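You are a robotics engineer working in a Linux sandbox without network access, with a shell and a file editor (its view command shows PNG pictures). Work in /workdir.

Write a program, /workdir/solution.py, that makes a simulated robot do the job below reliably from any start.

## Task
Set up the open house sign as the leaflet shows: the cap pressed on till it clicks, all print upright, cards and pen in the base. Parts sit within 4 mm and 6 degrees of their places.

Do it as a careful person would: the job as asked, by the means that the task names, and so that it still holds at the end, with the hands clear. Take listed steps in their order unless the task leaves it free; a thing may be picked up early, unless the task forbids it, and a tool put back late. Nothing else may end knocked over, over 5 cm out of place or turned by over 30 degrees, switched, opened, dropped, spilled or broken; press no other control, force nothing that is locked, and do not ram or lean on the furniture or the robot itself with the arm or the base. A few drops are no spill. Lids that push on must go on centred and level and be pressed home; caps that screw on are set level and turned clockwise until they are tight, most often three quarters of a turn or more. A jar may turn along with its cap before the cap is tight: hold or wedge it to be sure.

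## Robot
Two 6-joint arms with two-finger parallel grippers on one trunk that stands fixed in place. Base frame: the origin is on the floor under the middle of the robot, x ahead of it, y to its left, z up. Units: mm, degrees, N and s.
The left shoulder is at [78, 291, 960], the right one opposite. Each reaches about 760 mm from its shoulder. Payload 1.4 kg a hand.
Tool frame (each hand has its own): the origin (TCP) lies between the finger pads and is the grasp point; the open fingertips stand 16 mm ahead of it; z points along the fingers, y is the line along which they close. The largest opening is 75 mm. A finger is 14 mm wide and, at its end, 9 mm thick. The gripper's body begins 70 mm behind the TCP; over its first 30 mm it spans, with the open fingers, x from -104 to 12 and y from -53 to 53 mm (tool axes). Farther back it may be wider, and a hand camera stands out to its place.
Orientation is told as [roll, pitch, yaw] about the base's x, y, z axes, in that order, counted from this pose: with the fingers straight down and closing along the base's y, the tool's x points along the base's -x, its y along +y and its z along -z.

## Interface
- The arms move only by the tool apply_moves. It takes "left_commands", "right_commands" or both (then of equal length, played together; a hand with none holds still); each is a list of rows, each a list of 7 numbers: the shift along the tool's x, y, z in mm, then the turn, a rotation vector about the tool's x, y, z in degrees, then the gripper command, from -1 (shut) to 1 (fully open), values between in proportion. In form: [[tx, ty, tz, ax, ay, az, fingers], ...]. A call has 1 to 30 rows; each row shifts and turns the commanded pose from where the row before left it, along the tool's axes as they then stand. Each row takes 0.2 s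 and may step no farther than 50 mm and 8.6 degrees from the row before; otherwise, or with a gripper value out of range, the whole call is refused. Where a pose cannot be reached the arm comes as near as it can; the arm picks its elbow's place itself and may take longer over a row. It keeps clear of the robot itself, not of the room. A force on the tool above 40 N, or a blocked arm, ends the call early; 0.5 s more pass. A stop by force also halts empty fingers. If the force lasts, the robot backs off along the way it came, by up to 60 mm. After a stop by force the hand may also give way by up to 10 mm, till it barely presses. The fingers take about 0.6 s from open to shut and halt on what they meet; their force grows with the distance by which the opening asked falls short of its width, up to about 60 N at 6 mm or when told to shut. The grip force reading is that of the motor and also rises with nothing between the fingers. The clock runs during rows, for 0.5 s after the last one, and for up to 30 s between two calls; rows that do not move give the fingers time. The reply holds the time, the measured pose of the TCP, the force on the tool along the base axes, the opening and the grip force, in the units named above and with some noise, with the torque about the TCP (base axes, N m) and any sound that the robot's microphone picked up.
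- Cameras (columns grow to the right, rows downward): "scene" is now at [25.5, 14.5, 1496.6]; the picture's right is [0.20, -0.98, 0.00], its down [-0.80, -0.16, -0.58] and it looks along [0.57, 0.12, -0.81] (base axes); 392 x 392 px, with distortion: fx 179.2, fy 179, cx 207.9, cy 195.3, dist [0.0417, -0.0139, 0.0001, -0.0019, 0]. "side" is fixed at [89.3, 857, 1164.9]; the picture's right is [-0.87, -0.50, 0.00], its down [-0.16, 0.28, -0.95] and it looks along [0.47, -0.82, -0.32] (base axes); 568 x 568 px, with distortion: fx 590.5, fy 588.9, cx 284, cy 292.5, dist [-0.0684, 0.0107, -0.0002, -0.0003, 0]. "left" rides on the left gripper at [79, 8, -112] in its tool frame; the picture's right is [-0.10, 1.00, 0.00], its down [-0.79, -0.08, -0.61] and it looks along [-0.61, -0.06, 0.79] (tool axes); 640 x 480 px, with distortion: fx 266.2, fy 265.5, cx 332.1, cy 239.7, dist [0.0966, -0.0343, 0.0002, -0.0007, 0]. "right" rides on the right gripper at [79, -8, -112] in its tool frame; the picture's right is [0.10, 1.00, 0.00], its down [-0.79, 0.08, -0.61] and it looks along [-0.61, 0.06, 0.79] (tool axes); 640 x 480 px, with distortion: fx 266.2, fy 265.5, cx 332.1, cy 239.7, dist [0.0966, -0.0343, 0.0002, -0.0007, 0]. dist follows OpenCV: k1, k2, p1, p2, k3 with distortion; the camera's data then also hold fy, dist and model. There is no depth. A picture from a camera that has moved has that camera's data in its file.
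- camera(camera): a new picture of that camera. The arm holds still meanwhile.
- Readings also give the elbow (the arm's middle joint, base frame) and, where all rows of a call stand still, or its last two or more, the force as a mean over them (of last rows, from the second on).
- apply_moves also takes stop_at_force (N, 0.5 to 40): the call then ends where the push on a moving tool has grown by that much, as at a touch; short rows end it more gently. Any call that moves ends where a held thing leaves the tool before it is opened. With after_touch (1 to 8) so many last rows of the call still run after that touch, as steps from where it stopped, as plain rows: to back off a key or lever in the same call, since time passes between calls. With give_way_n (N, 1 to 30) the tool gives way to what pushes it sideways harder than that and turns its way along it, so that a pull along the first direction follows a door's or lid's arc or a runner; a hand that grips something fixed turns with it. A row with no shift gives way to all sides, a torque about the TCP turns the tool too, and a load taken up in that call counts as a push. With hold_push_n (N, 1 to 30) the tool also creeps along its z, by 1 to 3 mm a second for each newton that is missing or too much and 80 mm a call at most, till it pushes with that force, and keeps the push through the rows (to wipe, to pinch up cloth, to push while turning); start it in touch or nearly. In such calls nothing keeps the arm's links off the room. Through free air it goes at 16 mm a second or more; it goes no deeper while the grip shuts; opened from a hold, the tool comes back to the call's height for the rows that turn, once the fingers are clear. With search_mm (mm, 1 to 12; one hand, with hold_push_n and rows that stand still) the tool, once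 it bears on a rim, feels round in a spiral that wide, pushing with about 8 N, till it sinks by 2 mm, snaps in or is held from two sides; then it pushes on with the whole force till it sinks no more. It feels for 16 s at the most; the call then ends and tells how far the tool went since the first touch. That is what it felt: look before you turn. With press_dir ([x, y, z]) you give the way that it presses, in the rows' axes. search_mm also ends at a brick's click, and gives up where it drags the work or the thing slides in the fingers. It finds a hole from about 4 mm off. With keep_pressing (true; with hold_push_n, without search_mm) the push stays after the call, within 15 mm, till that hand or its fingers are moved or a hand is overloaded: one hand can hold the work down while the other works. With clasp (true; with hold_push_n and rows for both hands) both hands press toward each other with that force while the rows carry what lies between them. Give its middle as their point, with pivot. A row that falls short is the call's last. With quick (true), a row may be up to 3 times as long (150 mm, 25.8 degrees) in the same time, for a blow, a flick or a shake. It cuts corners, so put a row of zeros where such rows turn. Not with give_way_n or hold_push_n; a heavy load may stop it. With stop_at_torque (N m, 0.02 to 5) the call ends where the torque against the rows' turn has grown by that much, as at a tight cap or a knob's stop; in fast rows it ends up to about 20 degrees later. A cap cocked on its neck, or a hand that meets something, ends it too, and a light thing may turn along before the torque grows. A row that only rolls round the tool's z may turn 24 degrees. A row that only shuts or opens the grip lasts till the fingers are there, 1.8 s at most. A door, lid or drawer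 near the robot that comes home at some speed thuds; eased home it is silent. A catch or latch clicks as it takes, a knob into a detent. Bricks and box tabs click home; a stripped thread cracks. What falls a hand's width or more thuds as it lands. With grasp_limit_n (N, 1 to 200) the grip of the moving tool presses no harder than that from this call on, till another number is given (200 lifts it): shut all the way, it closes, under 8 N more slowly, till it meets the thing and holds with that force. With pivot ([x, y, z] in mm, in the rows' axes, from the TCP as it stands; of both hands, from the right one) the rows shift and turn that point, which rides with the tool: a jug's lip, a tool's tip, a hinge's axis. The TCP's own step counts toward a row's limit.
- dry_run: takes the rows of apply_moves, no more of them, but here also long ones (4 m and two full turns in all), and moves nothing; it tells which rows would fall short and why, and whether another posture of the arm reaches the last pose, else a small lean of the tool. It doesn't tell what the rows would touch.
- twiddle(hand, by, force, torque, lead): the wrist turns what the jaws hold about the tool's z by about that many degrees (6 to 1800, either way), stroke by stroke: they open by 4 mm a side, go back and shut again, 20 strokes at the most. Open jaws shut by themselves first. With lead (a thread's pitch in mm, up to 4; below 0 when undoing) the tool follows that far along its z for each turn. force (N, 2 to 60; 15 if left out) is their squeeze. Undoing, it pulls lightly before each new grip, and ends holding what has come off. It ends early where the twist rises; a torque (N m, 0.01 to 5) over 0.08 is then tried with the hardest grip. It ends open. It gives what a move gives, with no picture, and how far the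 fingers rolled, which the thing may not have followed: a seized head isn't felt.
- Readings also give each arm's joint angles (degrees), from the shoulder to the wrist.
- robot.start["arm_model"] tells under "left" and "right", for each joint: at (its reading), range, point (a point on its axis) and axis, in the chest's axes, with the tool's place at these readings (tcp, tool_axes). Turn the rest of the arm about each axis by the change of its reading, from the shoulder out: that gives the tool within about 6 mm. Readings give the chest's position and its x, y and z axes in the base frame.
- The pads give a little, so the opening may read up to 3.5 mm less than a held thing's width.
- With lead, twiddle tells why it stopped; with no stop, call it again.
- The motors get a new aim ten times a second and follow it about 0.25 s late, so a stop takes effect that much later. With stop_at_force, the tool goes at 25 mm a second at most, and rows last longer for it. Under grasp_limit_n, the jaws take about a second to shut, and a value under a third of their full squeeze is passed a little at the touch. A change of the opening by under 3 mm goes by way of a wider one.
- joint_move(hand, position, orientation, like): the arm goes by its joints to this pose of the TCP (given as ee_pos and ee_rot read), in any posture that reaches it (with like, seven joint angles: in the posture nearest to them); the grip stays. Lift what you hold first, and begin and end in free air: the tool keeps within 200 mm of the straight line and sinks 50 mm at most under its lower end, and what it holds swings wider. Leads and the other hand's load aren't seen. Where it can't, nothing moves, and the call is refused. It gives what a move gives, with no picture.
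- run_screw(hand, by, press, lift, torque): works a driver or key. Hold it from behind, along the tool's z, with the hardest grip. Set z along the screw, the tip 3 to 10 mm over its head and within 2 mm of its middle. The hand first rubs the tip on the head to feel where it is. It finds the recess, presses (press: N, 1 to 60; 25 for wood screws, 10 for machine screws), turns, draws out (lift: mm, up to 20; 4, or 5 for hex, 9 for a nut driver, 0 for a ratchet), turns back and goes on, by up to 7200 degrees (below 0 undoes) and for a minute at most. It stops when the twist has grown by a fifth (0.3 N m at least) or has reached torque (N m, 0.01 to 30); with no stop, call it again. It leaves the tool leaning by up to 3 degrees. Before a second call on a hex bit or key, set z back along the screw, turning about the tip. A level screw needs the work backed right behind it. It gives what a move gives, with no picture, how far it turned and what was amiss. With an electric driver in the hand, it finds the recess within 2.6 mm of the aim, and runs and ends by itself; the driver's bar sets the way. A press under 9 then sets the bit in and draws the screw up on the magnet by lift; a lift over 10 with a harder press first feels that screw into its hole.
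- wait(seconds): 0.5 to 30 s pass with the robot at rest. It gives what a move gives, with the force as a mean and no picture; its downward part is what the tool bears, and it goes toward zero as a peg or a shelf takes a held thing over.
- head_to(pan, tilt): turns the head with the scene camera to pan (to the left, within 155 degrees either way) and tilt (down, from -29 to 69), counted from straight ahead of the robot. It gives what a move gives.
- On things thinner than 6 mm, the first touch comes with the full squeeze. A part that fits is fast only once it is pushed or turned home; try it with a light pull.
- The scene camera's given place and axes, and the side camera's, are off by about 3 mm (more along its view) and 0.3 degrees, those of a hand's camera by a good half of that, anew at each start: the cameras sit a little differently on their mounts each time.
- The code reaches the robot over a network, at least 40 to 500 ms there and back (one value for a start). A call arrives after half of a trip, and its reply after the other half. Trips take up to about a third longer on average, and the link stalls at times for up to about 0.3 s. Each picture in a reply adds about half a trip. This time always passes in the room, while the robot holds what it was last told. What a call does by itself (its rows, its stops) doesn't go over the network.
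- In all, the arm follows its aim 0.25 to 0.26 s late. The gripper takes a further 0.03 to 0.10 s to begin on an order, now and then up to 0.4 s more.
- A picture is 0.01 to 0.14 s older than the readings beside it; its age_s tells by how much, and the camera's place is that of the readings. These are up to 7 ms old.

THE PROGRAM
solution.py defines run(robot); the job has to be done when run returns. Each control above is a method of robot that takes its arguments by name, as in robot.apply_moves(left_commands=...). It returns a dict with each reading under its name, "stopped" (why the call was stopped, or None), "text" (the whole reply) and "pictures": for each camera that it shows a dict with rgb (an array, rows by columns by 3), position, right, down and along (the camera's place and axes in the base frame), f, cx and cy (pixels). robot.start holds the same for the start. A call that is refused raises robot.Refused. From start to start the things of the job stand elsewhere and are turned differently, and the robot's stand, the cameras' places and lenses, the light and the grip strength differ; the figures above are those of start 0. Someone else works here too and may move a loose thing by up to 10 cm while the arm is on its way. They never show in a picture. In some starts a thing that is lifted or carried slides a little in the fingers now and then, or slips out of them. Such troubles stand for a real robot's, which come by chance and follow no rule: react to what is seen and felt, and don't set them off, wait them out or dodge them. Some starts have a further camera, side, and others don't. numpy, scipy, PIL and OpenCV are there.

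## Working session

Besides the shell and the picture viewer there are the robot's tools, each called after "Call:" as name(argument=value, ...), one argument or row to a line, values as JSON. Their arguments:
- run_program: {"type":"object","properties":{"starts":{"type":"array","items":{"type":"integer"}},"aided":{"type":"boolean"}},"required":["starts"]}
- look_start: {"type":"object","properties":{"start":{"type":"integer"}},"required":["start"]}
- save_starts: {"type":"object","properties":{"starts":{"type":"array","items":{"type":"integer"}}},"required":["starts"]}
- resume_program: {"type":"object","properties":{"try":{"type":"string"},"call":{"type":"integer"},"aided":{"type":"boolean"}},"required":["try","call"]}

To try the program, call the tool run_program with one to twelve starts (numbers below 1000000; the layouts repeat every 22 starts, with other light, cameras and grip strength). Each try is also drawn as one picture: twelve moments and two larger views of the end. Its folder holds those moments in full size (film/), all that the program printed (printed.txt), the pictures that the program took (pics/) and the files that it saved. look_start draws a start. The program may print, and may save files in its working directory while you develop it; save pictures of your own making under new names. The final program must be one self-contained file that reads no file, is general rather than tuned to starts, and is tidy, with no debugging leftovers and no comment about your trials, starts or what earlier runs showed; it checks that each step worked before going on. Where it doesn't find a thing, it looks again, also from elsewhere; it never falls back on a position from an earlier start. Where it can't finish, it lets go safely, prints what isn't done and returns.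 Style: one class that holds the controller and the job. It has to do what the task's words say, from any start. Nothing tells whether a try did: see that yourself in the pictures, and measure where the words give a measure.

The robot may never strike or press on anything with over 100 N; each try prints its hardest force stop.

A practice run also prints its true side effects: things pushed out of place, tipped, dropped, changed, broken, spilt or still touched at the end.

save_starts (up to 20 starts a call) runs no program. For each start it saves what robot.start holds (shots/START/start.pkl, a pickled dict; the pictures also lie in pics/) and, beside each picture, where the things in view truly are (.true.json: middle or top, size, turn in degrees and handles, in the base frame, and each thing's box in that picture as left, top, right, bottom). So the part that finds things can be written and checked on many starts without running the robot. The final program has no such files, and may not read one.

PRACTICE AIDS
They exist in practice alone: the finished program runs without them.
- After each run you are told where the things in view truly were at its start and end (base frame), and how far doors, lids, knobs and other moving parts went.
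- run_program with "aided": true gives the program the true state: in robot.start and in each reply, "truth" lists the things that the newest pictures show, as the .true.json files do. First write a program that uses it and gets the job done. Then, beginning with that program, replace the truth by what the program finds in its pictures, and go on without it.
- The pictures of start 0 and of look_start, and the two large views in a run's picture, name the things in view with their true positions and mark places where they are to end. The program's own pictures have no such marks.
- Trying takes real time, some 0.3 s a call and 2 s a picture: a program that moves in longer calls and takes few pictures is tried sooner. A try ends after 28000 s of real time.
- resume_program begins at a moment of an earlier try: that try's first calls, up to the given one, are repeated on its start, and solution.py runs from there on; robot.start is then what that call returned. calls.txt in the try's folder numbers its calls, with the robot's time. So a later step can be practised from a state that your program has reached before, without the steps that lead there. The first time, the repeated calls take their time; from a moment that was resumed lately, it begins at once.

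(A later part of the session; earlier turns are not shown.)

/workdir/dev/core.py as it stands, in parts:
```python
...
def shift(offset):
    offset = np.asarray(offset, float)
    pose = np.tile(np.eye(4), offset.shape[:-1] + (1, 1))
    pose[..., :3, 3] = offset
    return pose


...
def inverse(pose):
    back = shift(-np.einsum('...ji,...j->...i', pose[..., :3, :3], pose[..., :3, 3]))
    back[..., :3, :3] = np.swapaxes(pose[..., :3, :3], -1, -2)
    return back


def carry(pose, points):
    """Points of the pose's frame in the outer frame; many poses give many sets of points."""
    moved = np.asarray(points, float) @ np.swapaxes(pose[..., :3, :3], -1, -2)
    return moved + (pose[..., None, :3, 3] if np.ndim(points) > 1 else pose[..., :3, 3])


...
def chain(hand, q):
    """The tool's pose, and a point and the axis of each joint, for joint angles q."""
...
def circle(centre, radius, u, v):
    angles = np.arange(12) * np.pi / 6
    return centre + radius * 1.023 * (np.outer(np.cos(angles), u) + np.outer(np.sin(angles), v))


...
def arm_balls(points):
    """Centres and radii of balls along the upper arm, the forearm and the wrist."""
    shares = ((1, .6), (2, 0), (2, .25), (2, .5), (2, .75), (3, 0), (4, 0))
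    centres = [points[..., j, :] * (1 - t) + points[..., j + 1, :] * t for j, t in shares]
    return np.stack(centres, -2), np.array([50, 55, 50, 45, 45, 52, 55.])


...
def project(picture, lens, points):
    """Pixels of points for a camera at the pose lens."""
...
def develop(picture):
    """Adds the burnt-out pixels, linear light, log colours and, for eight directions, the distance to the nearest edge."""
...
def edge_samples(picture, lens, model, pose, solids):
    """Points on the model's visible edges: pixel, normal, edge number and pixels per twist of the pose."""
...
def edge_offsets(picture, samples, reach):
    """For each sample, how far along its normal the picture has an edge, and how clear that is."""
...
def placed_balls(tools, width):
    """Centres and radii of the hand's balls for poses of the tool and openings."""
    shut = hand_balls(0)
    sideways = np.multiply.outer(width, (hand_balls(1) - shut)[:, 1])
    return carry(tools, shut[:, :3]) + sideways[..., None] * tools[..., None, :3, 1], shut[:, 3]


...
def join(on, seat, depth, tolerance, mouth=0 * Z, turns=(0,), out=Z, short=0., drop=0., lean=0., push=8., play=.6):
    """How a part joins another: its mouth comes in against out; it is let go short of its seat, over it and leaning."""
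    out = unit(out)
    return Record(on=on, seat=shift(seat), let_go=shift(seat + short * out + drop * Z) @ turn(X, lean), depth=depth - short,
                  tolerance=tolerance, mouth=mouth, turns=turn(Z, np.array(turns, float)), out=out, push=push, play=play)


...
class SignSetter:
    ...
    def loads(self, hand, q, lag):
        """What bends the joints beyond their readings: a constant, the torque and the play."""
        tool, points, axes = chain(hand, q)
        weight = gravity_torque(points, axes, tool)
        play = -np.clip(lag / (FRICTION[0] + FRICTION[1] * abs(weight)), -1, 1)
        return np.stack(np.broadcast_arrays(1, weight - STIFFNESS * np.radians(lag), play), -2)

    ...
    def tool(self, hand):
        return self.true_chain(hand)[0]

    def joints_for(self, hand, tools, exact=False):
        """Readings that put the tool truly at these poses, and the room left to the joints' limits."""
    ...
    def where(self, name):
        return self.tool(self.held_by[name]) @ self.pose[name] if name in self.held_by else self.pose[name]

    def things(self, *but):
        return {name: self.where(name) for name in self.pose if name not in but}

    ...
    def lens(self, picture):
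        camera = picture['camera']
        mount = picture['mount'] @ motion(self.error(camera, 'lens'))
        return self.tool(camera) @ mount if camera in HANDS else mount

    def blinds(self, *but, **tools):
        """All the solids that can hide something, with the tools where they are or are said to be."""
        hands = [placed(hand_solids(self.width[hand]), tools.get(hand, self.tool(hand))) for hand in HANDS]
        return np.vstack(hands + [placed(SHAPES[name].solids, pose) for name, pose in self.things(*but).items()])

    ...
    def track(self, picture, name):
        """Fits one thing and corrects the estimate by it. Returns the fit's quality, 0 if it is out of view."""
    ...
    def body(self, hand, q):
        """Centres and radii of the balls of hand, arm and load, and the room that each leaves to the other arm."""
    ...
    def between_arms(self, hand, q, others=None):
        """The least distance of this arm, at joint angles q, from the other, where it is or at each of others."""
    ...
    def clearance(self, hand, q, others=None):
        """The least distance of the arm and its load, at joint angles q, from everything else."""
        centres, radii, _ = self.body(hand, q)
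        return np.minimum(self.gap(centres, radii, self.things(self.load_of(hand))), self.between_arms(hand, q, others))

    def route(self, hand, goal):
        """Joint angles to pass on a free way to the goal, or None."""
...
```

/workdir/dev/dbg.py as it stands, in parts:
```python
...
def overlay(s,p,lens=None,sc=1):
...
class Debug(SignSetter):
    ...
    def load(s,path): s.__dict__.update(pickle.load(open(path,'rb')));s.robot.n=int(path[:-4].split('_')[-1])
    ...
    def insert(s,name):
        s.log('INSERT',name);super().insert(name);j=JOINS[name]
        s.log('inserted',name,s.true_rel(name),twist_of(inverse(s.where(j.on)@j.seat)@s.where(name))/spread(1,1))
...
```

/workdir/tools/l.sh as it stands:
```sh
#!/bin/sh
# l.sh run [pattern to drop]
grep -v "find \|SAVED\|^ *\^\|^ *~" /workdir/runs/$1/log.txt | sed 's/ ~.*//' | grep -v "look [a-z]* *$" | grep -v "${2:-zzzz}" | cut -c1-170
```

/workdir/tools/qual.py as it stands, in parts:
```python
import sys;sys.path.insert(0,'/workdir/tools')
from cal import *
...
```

View /workdir/view/a.png

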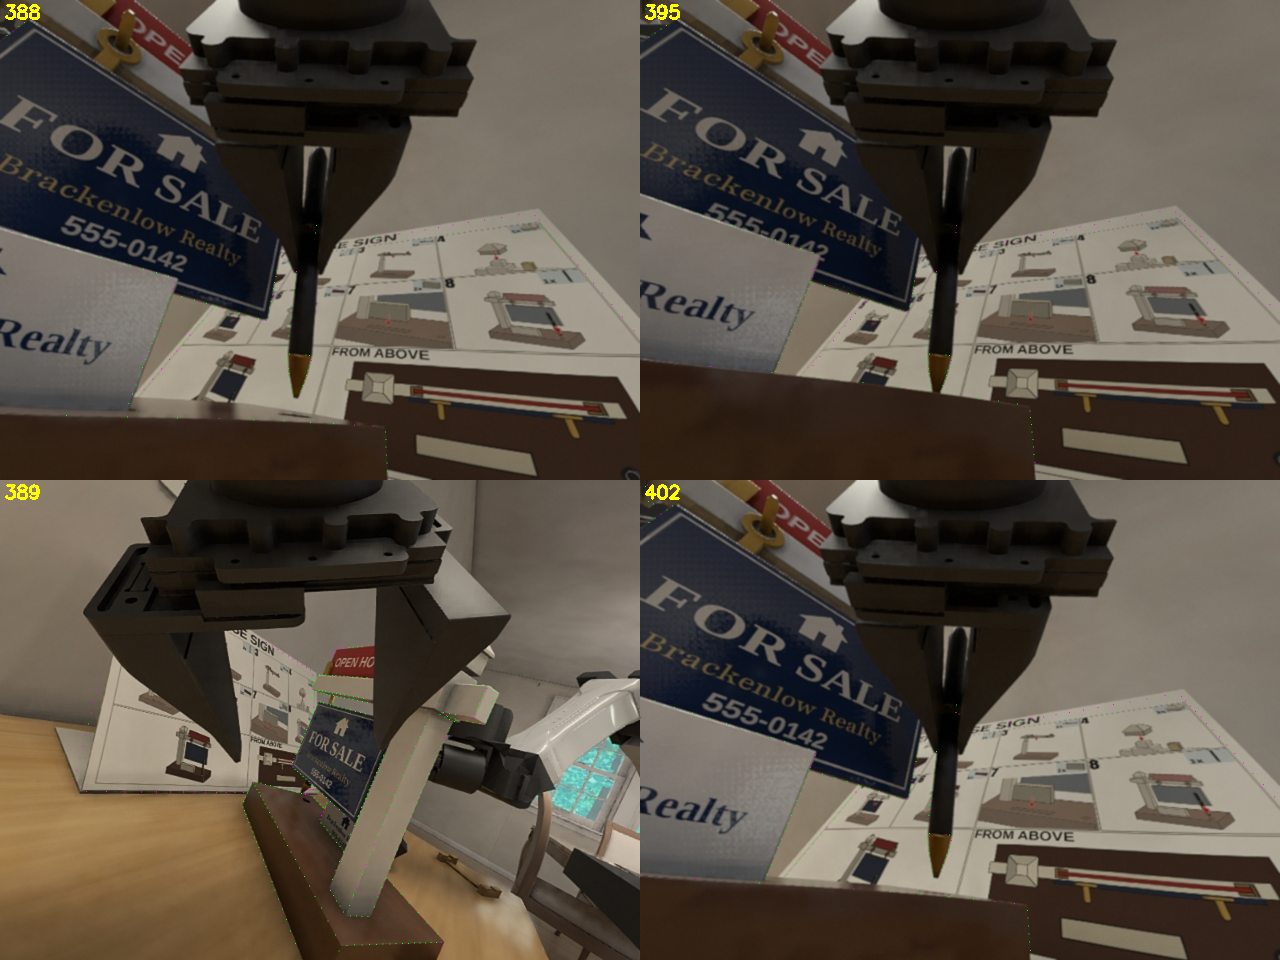

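```bash
cd /workdir; cat > tools/st.py <<'EOF'
import os; os.environ['OMP_NUM_THREADS']='1'
import sys,glob;sys.path.insert(0,'/workdir/dev')
from dbg import *
START=pickle.load(open('/workdir/shots/0/start.pkl','rb'))
def at(run,n):
    """state before picture n, with the picture"""
    s=SignSetter(Record(start=START));cams=s.cameras
    b,p=pickle.load(open('/workdir/runs/%s/ov/%03d.pkl'%(run,n),'rb'));s.__dict__.update(pickle.loads(b))
    p['rgb']=cv2.imread('/workdir/runs/%s/ov/%03d_raw.png'%(run,n))[...,::-1].copy();return s,develop(p)
def state(run,n):
    s=SignSetter(Record(start=START));s.__dict__.update(pickle.load(open(glob.glob('/workdir/runs/%s/state_*_%d.pkl'%(run,n))[0],'rb')));return s
EOF
python3 - <<'EOF'
import sys;sys.path.insert(0,'tools')
from st import *
for n in (388,395,409,422):
    s,p=at('024_start8',n);h=s.held_by['pen'];c,r,_=s.body(h,s.q[h]);i=(c[:,2]-r)[:51].argmin()
    print(n,'lens',s.lens(p)[:3,3],'lowest ball',i,c[i],r[i],'tool z',s.tool(h)[:3,2]*100,'tcp',s.tool(h)[:3,3],'tip',s.where('pen')[:3,3],s.grasp,s.q[h])
EOF
sh tools/l.sh 024_start8 tracked | awk -F'[][]' '$2>=530 && $2<=711' | grep -v "look\|offset\|settle" | cut -c1-110 | head -60
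```

```text
388 lens [456.5  58.9 784.8] lowest ball 41 [455.3  65.2 786.7] 22.0 tool z [ 94.6  29.7 -13.1] tcp [571.3 101.  850.3] tip [577.5 103.3 782.3] 5 [ 45.2  57.4  88.8 -50.  118.3   5.3]
395 lens [460.6  61.7 773.2] lowest ball 41 [459.6  67.9 775.4] 22.0 tool z [94.4 31.6 -9.2] tcp [572.8 103.8 843.7] tip [580.8 107.8 776.7] 5 [ 45.2  59.8  88.8 -54.6 117.2   5. ]
409 lens [461.4  61.9 771.9] lowest ball 41 [459.8  68.1 774.2] 22.0 tool z [94.4 32.  -8.4] tcp [572.4 104.1 843.5] tip [580.1 108.5 776.2] 5 [ 45.3  60.3  89.  -55.6 117.1   4.9]
422 lens [462.6  59.2 774. ] lowest ball 41 [461.1  65.6 776.2] 22.0 tool z [93.9 33.  -9.7] tcp [574.1 103.5 843.9] tip [582.3 107.6 776.7] 5 [ 45.   59.9  88.7 -54.2 116.2   4.8]
[530] TAKE pen left 5
[541] grip left 0 -> 9.7 49.4
[543] in hand [ 0.6 -0.1 -0.   0.2 -3.  -0.5] width 9.7 lag [-0.3 -1.5 -1.2  1.5 -0.5  0.6]
[543] INSERT pen
[550] watch right from [  24.2 -246.8   92.4] doubt 2.53
[553] watch right from [   7.7 -241.3   78.9] doubt 2.29
[556] watch right from [  73.2 -190.    65.7] doubt 2.26
[565] push pen F -1 along 26.6 [ 0.6 -0.6  0. ] [-0.4 -0.6  0.3] lag [ 0.2  1.5 -0.9 -1.8 -0.7  0.5]
[566] push pen F -1 along 25.6 [ 2.7 -2.2  0. ] [-0.6 -0.4 -1.2] lag [-0.6  1.3 -0.8  2.5 -1.3  0.5]
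[567] push pen F 0 along 25.7 [ 3.6 -1.4  0. ] [-0.7 -0.5 -1.9] lag [-0.7  1.3 -0.8  2.9 -0.9  0.6]
[568] push pen F 2 along 24.9 [ 3.5 -0.6  0. ] [-0.1 -1.5 -0.4] lag [-0.4  2.2  0.9  2.2 -0.4 -0.7]
[569] push pen F 4 along 24.4 [ 2.4 -1.1  0. ] [ 0.  -1.7 -0.6] lag [-0.5  2.9  1.   5.3 -0.4 -0.7]
[584] push pen F -1 along 27.9 [0.3 0.9 0. ] [-0.3  0.1 -4.2] lag [-0.4  1.8 -0.5 -2.2 -0.5  0.5]
[585] push pen F -1 along 24.0 [0.6 1.  0. ] [-0.2 -0.6 -4.2] lag [-0.4  1.6 -0.5 -1.7 -1.1  0.5]
[586] push pen F -1 along 24.3 [2.4 1.3 0. ] [-0.4 -0.7 -5.6] lag [-0.5  1.3 -0.5  2.7 -1.3  0.5]
[587] push pen F 0 along 24.2 [2.6 1.6 0. ] [-0.5 -0.7 -5.7] lag [-0.4  1.3 -0.5  2.8 -1.1  0.4]
[588] push pen F 2 along 23.5 [2.9 1.2 0. ] [-0.3 -1.4  0.2] lag [-0.3  2.3  1.   1.9 -0.9  0.4]
[589] push pen F 4 along 23.0 [2.4 0.4 0. ] [ 0.1 -1.8  0.1] lag [-0.5  2.8  1.2  5.4 -1.1 -0.7]
[599] push pen F -1 along 23.6 [-0.6 -0.1  0. ] [-0.2  0.1 -2.5] lag [-0.3  1.5 -0.  -2.3 -0.5 -0.6]
[600] push pen F -1 along 23.0 [1.6 0.4 0. ] [-0.  -1.4 -2.5] lag [-0.3  1.8 -0.  -1.6 -0.5 -0.6]
[601] push pen F 0 along 23.4 [3.2 0.6 0. ] [-0.1 -1.7 -3.5] lag [-0.5  1.2 -0.   3.  -1.1 -0.5]
[602] push pen F 2 along 23.1 [3.1 1.  0. ] [-0.2 -1.3 -0.1] lag [-0.3  2.4  0.9  1.8 -0.6  0.4]
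[603] push pen F 4 along 22.0 [2.1 0.4 0. ] [ 0.1 -1.4 -0.3] lag [-0.3  3.   1.1  4.8 -0.6 -0.6]
[609] push pen F -1 along 29.1 [-0.2 -0.2  0. ] [ 0.1 -0.4 -0.9] lag [ 0.4  1.9  0.1 -2.2 -0.6 -0.7]
[610] push pen F 0 along 23.0 [ 0.2 -3.5  0. ] [-0.3  0.9 -3.4] lag [-0.5  1.3  0.1  1.4 -0.8 -0.7]
[611] push pen F -1 along 21.5 [1.8 0.  0. ] [ 0.1 -1.1 -3.1] lag [-0.3  1.8 -0.  -1.6  1.4 -0.8]
[612] push pen F 0 along 21.9 [3.  0.4 0. ] [ 0.  -1.2 -4. ] lag [-0.5  1.4 -0.   2.8 -0.7 -0.8]
[613] push pen F 2 along 15.7 [ 1.1 -0.5  0. ] [-0.7 -0.5 -0.5] lag [-0.3  2.1  0.8  1.3 -0.2 -0. ]
[614] push pen F -1 along 15.9 [ 3.7 -4.7  0. ] [-0.9 -0.6 -2.3] lag [-0.9  1.4  0.5  2.8 -0.8 -0. ]
[615] push pen F 0 along 15.7 [ 3.8 -5.1  0. ] [-0.9 -0.6 -2.4] lag [-1.   1.3  0.5  2.8 -0.7 -0. ]
[616] push pen F 2 along 16.6 [ 1.4 -0.8  0. ] [ 0.4 -0.2 -0.3] lag [-0.7  3.2  0.8  0.4 -0.8 -0.3]
[617] push pen F 4 along 16.8 [ 1.3 -0.9  0. ] [ 0.1 -0.5 -0.3] lag [-0.6  3.9  1.1  3.  -0.8  0.7]
[621] SETBACK pen it does not go in ['work', 'bring', 'bring', 'insert', 'insert']
[622] grip right 75.0 -> 75.0 0.1
[639] TAKE pen right 48
[661] grip right 0 -> 0.1 38.6
[662] grip right 35.5 -> 34.8 0.1
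[663] SETBACK pen the grip missed ['work', 'bring', 'bring', 'take', 'take']
[664] grip right 46.8 -> 47.0 0.0
[676] INSERT pen
[681] watch right from [ -34.2 -380.6   67.7] doubt 1.82
[684] watch right from [  50.2 -311.8   41. ] doubt 1.47
[686] watch right from [-192.2 -274.3  139.3] doubt 3.01
[701] push pen F -1 along 30.4 [ 1.8 -0.6  0. ] [-0.  -0.3 -1.8] lag [-0.3  2.5 -1.1 -0.5 -0.4  1. ]
[702] push pen F 0 along 29.4 [ 2.7 -0.4  0. ] [-0.  -0.8 -1.3] lag [-0.3  2.5 -1.1 -0.5 -0.6  0.7]
[703] push pen F 2 along 11.2 [-1.7 -0.   0. ] [-0.5 -0.1  0.3] lag [-0.3 -1.3 -0.6  0.9  0.1 -1.1]
[704] push pen F -1 along 3.1 [-1.9 -0.   0. ] [-0.4  0.2  0.2] lag [-0.3  1.7 -0.7 -1.9  0.1  0.5]
[705] push pen F -1 along -0.4 [-0.4 -0.1  0. ] [-0.4  0.   0.2] lag [-0.3  2.  -0.7 -1.9  0.1  0.5]
[708] grip left 35.5 -> 35.0 0.0
[711] inserted pen TRUE [ 0.2 -0.8  0. ] yaw -123 tilt 0 [ 0.5 -2.2 -0.3  0.2 -0.2 -0.1]
[711] DONE pen real 1972 sim 1599
```

```bash
cd /workdir; sh tools/l.sh 024_start8 tracked | awk -F'[][]' '$2>=557 && $2<=600' | grep  "look\|offset" | cut -c1-90 | head -44; ls runs/024_start8/ov | grep -v "raw\|pkl" | awk '$1+0>=560 && $1+0<=592' | tr '\n' ' '
```

```text
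[557] look right base 0.93[-2.6  1.6 -0. ] pen 0.40[-1.3  0.7  0.4]
[557]    offset 30.6 [-1.7 -0.8  0. ] [-0.2  0.4 -0.1] doubt 2.19
[559] look left base 0.66[-2.7  1.5 -0.1] pen 0.88[-1.8  1.2 -0.5]
[559]    offset 32.8 [-2.2 -0.6  0. ] [ 0.1  1.4 -0.1] doubt 1.80
[560] look right base 0.91[-2.7  1.5 -0.1] pen 0.47[-1.8  1.2 -0.5]
[560]    offset 32.8 [-2.1 -0.6  0. ] [ 0.1  1.4 -0.1] doubt 1.79
[563] look left base 0.86[-2.8  1.2 -0.1] pen 0.75[-2.4  0.2 -0.6]
[563]    offset 31.8 [-0.1  0.4  0. ] [ 0.1 -0.   0.4] doubt 2.73
[564] look right base 0.83[-2.8  1.4  0.1] pen 0.68[-2.4  0.3 -0.6]
[564]    offset 31.6 [-0.5  0.1  0. ] [-0.2  0.4  0.3] doubt 0.90
[570] look left base 0.96[-2.4  1.3  0.1] pen 0.81[-1.1 -0.2  0.2]
[570]    offset 24.4 [ 3.5 -0.   0. ] [ 0.7 -2.4 -0.3] doubt 2.00
[571] look right base 0.90[-2.5  1.3  0.1] pen 0.55[-1.  -0.1  0.3]
[571]    offset 24.5 [ 3.5 -0.   0. ] [ 0.8 -2.4 -0.5] doubt 1.97
[573] look left base 0.83[-2.4  1.9  0.2] pen 0.63[-2.1  1.7 -0.9]
[573]    offset 29.1 [-7.5 -1.8  0. ] [-0.4  1.7 -0.6] doubt 1.71
[574] look right base 0.92[-2.6  1.7  0.1] pen 0.56[-2.2  1.3 -1. ]
[574]    offset 29.2 [-7.2 -1.8  0. ] [-0.4  1.6 -0.5] doubt 1.67
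[578] look left base 0.66[-2.6  1.7  0.1] pen 0.65[-2.1  0.5 -0.6]
[578]    offset 33.5 [-0.4  0.   0. ] [-0.4  1.  -4.4] doubt 1.50
[579] look right base 0.90[-2.6  1.7  0.1] pen 0.36[-2.1  0.5 -0.6]
[579]    offset 33.6 [-0.4  0.   0. ] [-0.4  1.  -4.4] doubt 1.49
[582] look left base 0.72[-2.6  1.7  0.1] pen 0.75[-1.9  0.8 -0.8]
[582]    offset 32.3 [0.2 0.4 0. ] [-0.3  0.5 -4.3] doubt 1.38
[583] look right base 0.89[-2.6  1.7  0.1] pen 0.38[-1.9  0.8  0.2]
[583]    offset 32.3 [0.2 0.4 0. ] [-0.3  0.5 -4.3] doubt 1.38
[590] look left base 0.96[-2.6  1.3  0.1] pen 0.71[-1.9  0.8  0.3]
[590]    offset 23.5 [3.2 1.2 0. ] [-0.1 -2.   0.2] doubt 2.09
[591] look right base 0.93[-2.4  1.4  0.1] pen 0.52[-1.7 -0.1  0.4]
[591]    offset 23.5 [3.  1.1 0. ] [-0.1 -2.   0.1] doubt 2.07
[593] look left base 0.77[-2.4  1.3  0.1] pen 0.63[-1.2  0.7  0.1]
[593]    offset 31.2 [-2.7  1.5  0. ] [0.1 0.2 0. ] doubt 1.76
[594] look right base 0.93[-2.6  1.5  0.1] pen 0.54[-1.2  0.7  0.1]
[594]    offset 31.2 [-2.4  1.6  0. ] [0.1 0.2 0.1] doubt 1.73
[597] look left base 0.81[-2.5  1.6  0.1] pen 0.78[-1.3  0.5 -0.4]
[597]    offset 29.7 [0.2 0.1 0. ] [-0.2  0.3 -2.6] doubt 1.52
[598] look right base 0.90[-2.5  1.7  0.1] pen 0.49[-1.3  0.5 -0.4]
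[598]    offset 29.8 [0.2 0.1 0. ] [-0.2  0.3 -2.6] doubt 1.52
560.png 563.png 564.png 570.png 571.png 573.png 574.png 578.png 579.png 582.png 583.png 590.png 591.png 
```

```bash
cd /workdir; cat > tools/crop.py <<'EOF'
import sys;sys.path.insert(0,'/workdir/tools')
from st import *
# crop.py run part half_px cols calls... : zoomed crops round a part with the model's edges
run,name,half,cols=sys.argv[1],sys.argv[2],int(sys.argv[3]),int(sys.argv[4]);t=[];S=1280//cols
for n in map(int,sys.argv[5:]):
    s,p=at(run,n);q=s.track(p,name);pt=carry(s.where(name),JOINS[name].mouth*.5+SHAPES[name].centre*.5 if name in JOINS else SHAPES[name].centre)
    u=project(p,s.lens(p),pt);sc=S/(2*half);A=np.array([[sc,0,S/2-u[0]*sc],[0,sc,S/2-u[1]*sc]])
    im=cv2.warpAffine(np.uint8(255*(p['rgb'][...,::-1]/255)**.7),A,(S,S),flags=cv2.INTER_CUBIC)
    for k,M in s.things().items():
        if not len(SHAPES[k].edges): continue
        e=edge_samples(p,s.lens(p),SHAPES[k],M,s.blinds(k))
        if not len(e.pixels): continue
        o,c=edge_offsets(p,e,1.5)
        for v,g in zip(e.pixels@A[:,:2].T+A[:,2],(c>0)&(abs(o)<.7)): cv2.circle(im,tuple(np.rint(v).astype(int).tolist()),1,(0,255,0) if g else (255,0,255),-1)
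    im=np.ascontiguousarray(im[::-1,::-1]) if p['camera']!='scene' else im
    cv2.putText(im,'%d %s %.2f'%(n,p['camera'],q),(4,18),0,.6,(0,255,255),2);t.append(im)
while len(t)%cols: t.append(t[0]*0)
cv2.imwrite('/workdir/view/a.png',np.vstack([np.hstack(t[i:i+cols]) for i in range(0,len(t),cols)]))
EOF
python3 tools/crop.py 024_start8 pen 75 3 564 571 591 570 590 604
```

```text
(no output)
```

View /workdir/view/a.png

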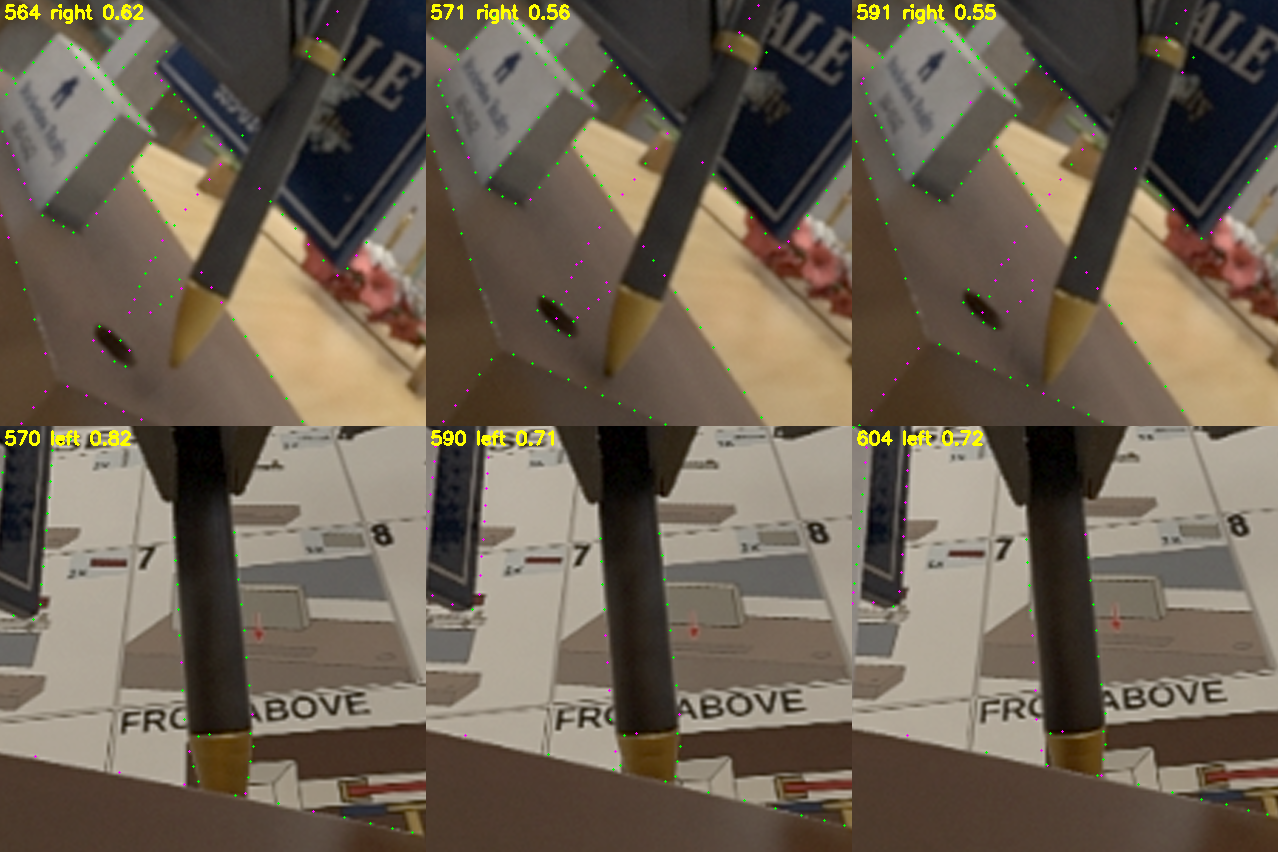

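```bash
cd /workdir; python3 - <<'EOF'
import sys;sys.path.insert(0,'tools')
from st import *
def raw(s,h):
    tool,points,_=chain(h,s.q[h]);(f,fr),(a,ar)=placed_balls(tool,s.width[h]),arm_balls(points);return np.vstack([f,a]),np.r_[fr,ar],tool
for n in (464,491):
    s=state('024_start8',n)
    a,ra,ta=raw(s,'left');b,rb,tb=raw(s,'right')
    d=np.linalg.norm(a[:,None]-b,axis=-1)-ra[:,None]-rb;i,j=np.unravel_index(d.argmin(),d.shape)
    G=[slice(0,28),slice(28,39),slice(39,41),slice(41,44),slice(44,51)]
    print(n,'gap %.0f'%d.min(),i,j,' | '.join(' '.join('%3.0f'%d[g,h].min() for h in G) for g in G),s.between_arms('left',s.q['left']),s.q['left'],s.q['right'])
    print('  left cam in right tool',carry(inverse(tb),a[41]),'right cam in left',carry(inverse(ta),b[41]))
s=state('024_start8',352);j=JOINS['pen']
g=s.joints_for('right',s.where('base')@shift(Z*(j.depth+20))@j.let_go@inverse(s.pose['pen']),True);print(g,s.clearance('right',g[0]),s.between_arms('right',g[0]),s.clearance('right',s.q['right']),s.q['left'],s.clearance('left',s.q['left']))
print([s.route('left',PARKED) is not None for _ in range(3)],[s.route('right',g[0]) is not None for _ in range(3)])
EOF
```

```text
464 gap 53 29 50 108  65  76 139  54 | 131  91  81 164  53 | 185 137 121 197  88 | 231 179 179 248 152 | 217 173 160 238 125 46.4917284009461 [ 24.7   3.2  97.9  55.8  90.7 -71.3] [ 43.6  51.6  80.8 -23.5 113.   10.1]
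  left cam in right tool [-159.5  234.3 -180.9] right cam in left [-94.1 -19.6 181.6]
491 gap 39 7 32  87  39  63 146  46 | 107  70  81 164  62 | 131  96 123 204 107 | 189 148 186 262 177 | 171 133 150 231 128 35.75369344414 [ 18.1  15.3  85.3  33.3  87.3 -94.5] [ 43.9  51.5  83.5 -29.  113.7   9.1]
  left cam in right tool [-240.2  186.   -56. ] right cam in left [-147.3 -203.5  104.7]
(array([ 32.6,  52.6,  85.5, -33.8,  65.8,  -7.4]), np.float64(49.949919363534235)) -9.312695397029596 -9.312695397029596 35.814842533537465 [ 22.5  28.6 102.3  18.8  93.7 -12.8] 7.408652486753098
[False, False, True] [False, False, False]
```

```bash
cd /workdir; sh tools/l.sh 024_start8 tracked | awk -F'[][]' '$2>=93 && $2<=255' | grep  "settle\|watch\|TAKE\|INSERT\|push\|in hand" | sed 's/ lag.*//' | cut -c1-90; python3 - <<'EOF'
import sys,time;sys.path.insert(0,'/workdir/tools')
from st import *
import cProfile,pstats
s,p=at('024_start8',571)
t=time.time();develop(p);print('dev',time.time()-t)
for n in GRASPS:
    t=time.time();q=s.track(p,n);print(n,'%.2f %.2fs'%(q,time.time()-t),end='; ')
t=time.time();cv2.imwrite('/tmp/o.png',overlay(s,p,sc=2));print('overlay',time.time()-t)
EOF
```

```text
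[93] TAKE arm left 4
[102] settle left 1 miss [ 0.3 -0.2  0.3  0.   0.  -0. ]
[105] in hand [-0.5  0.1  0.1 -0.2 -0.2 -0.3] width 31.2
[105] INSERT arm
[112] watch right from [-115.  -101.6  146.3] doubt 0.77
[117] settle left 1 miss [-0.1  0.4  0.4  0.  -0.5 -0.2]
[120] push arm F -1 along 49.9 [0.1 1.6 0. ] [-0.3  1.9  0.8]
[121] push arm F -1 along 45.4 [-0.2  0.7  0. ] [-0.5  2.5  0. ]
[122] push arm F -1 along 39.2 [-0.4 -0.2  0. ] [0.2 1.  0. ]
[123] push arm F -1 along 34.4 [0.4 0.1 0. ] [-0.2  1.4 -0. ]
[124] push arm F -1 along 31.0 [1.4 0.3 0. ] [-0.6  1.7 -0. ]
[125] push arm F -1 along 30.9 [1.5 1.  0. ] [-0.3  1.7 -0.2]
[126] push arm F 0 along 30.5 [1.3 1.  0. ] [-0.3  1.8 -0.2]
[127] push arm F 2 along 18.4 [-0.7 -0.3  0. ] [-0.4  0.8  0.2]
[128] push arm F -1 along 15.4 [0.3 0.1 0. ] [-0.1  1.  -0.6]
[129] push arm F 0 along 13.0 [0.8 0.9 0. ] [-0.3  1.2 -0.5]
[130] push arm F 2 along 1.0 [-0.4  2.   0. ] [-0.3  0.7  0.2]
[131] push arm F -1 along 0.5 [0.9 0.9 0. ] [-0.6  0.5 -0.3]
[137] TAKE cap left 4
[146] settle left 1 miss [ 0.5 -0.3  0.8 -0.1  0.   0. ]
[149] in hand [-1.  -0.2 -0.8 -0.5  2.2 -0.1] width 34.8
[149] INSERT cap
[156] watch right from [-119.1 -111.5   38.8] doubt 0.86
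[163] settle left 3 miss [-0.3  0.3  0.6  0.2 -0.7  0.4]
[166] push cap F -1 along 9.8 [ 1.1 -0.5  0. ] [-1.1  2.4  0. ]
[167] push cap F -1 along 3.3 [0.8 0.2 0. ] [-0.2  1.   0.2]
[168] push cap F -1 along 2.5 [ 1.5 -0.   0. ] [-0.5  1.   0.7]
[169] push cap F 0 along 2.5 [1.8 0.4 0. ] [-0.2  1.   0.3]
[170] push cap F 2 along 2.4 [1.2 1.2 0. ] [ 0.5 -0.6  0.1]
[171] push cap F 4 along 2.4 [-1.1  0.6  0. ] [ 0.2 -0.3  0.2]
[172] push cap F 6 along 2.3 [1.5 1.8 0. ] [ 0.3 -0.8  0.4]
[173] push cap F 8 along 1.5 [1. 1. 0.] [ 0.3 -0.5  0.2]
[179] TAKE panel right 7
[188] in hand [-0.4 -0.6 -0.5 -0.2 -0.   0. ] width 18.9
[188] INSERT panel
[192] watch left from [-170.1   56.3  221.7] doubt 0.68
[199] settle right 3 miss [-0.2  1.  -0.2  0.1  0.  -0.1]
[202] push panel F -1 along 14.9 [-0.5 -1.1 -4. ] [0.5 0.3 0.7]
[203] push panel F -1 along 13.7 [-0.5 -0.1 -0.3] [ 1.2 -0.1  1. ]
[204] push panel F 0 along 8.2 [ 0.1 -0.  -0.1] [2.7 0.  0.8]
[205] push panel F -1 along 2.0 [-0.4 -0.5 -1.9] [4.1 0.3 1.2]
[206] push panel F -1 along 1.7 [-0.1 -0.2 -0.7] [ 4.3 -0.2  1.4]
[207] push panel F 0 along 1.5 [-0.5 -0.2 -0.7] [4.3 0.  1.3]
[216] settle right 4 miss [ 0.3  0.3 -0.1 -0.  -0.2 -0.1]
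[219] push panel F -1 along 15.6 [-0.3 -0.1 -0.5] [ 2.1 -0.   0.1]
[220] push panel F -1 along 9.2 [ 0.7 -0.5 -1.8] [ 3.7 -0.1  0.2]
[221] push panel F -1 along 8.5 [ 0.2 -0.5 -1.6] [ 3.8 -0.2  0.7]
[222] push panel F 0 along 8.2 [-0.8 -0.4 -1.6] [ 3.8 -0.4  0.7]
[228] settle right 1 miss [-0.4 -0.2 -0.6 -0.2 -0.2  0.2]
[231] push panel F -1 along 15.5 [1.8 2.  7.4] [ 2.9 -0.3 -0.9]
[232] push panel F -1 along 9.9 [1.  0.9 3.3] [ 3.6 -0.3 -0.3]
[233] push panel F -1 along 4.3 [ 0.6 -0.1 -0.5] [4.4 0.1 0.1]
[234] push panel F -1 along 3.7 [0.2 0.1 0.4] [ 4.6 -0.2  0.4]
[235] push panel F 0 along 3.5 [-0.4  0.   0.1] [4.6 0.3 0.4]
[243] settle right 3 miss [-0.3 -0.5 -0.4 -0.  -0.  -0.2]
[246] push panel F -1 along 13.1 [0.4 0.7 2.6] [1.7 0.2 0.4]
[247] push panel F -1 along 6.2 [ 0.  -0.1 -0.4] [2.9 0.1 1.2]
[248] push panel F -1 along 5.2 [-0.6  0.2  0.7] [3.4 0.4 1.1]
[249] push panel F 0 along -1.3 [ 0.1 -0.5 -1.7] [4.8 0.6 1. ]
[255] TAKE strip left 12
dev 0.16232991218566895
base 0.91 0.04s; post 0.00 0.02s; arm 0.75 0.04s; cap 0.69 0.04s; panel 0.58 0.08s; strip 0.00 0.02s; cards 0.92 0.05s; pen 0.58 0.10s; overlay 0.33591270446777344
```

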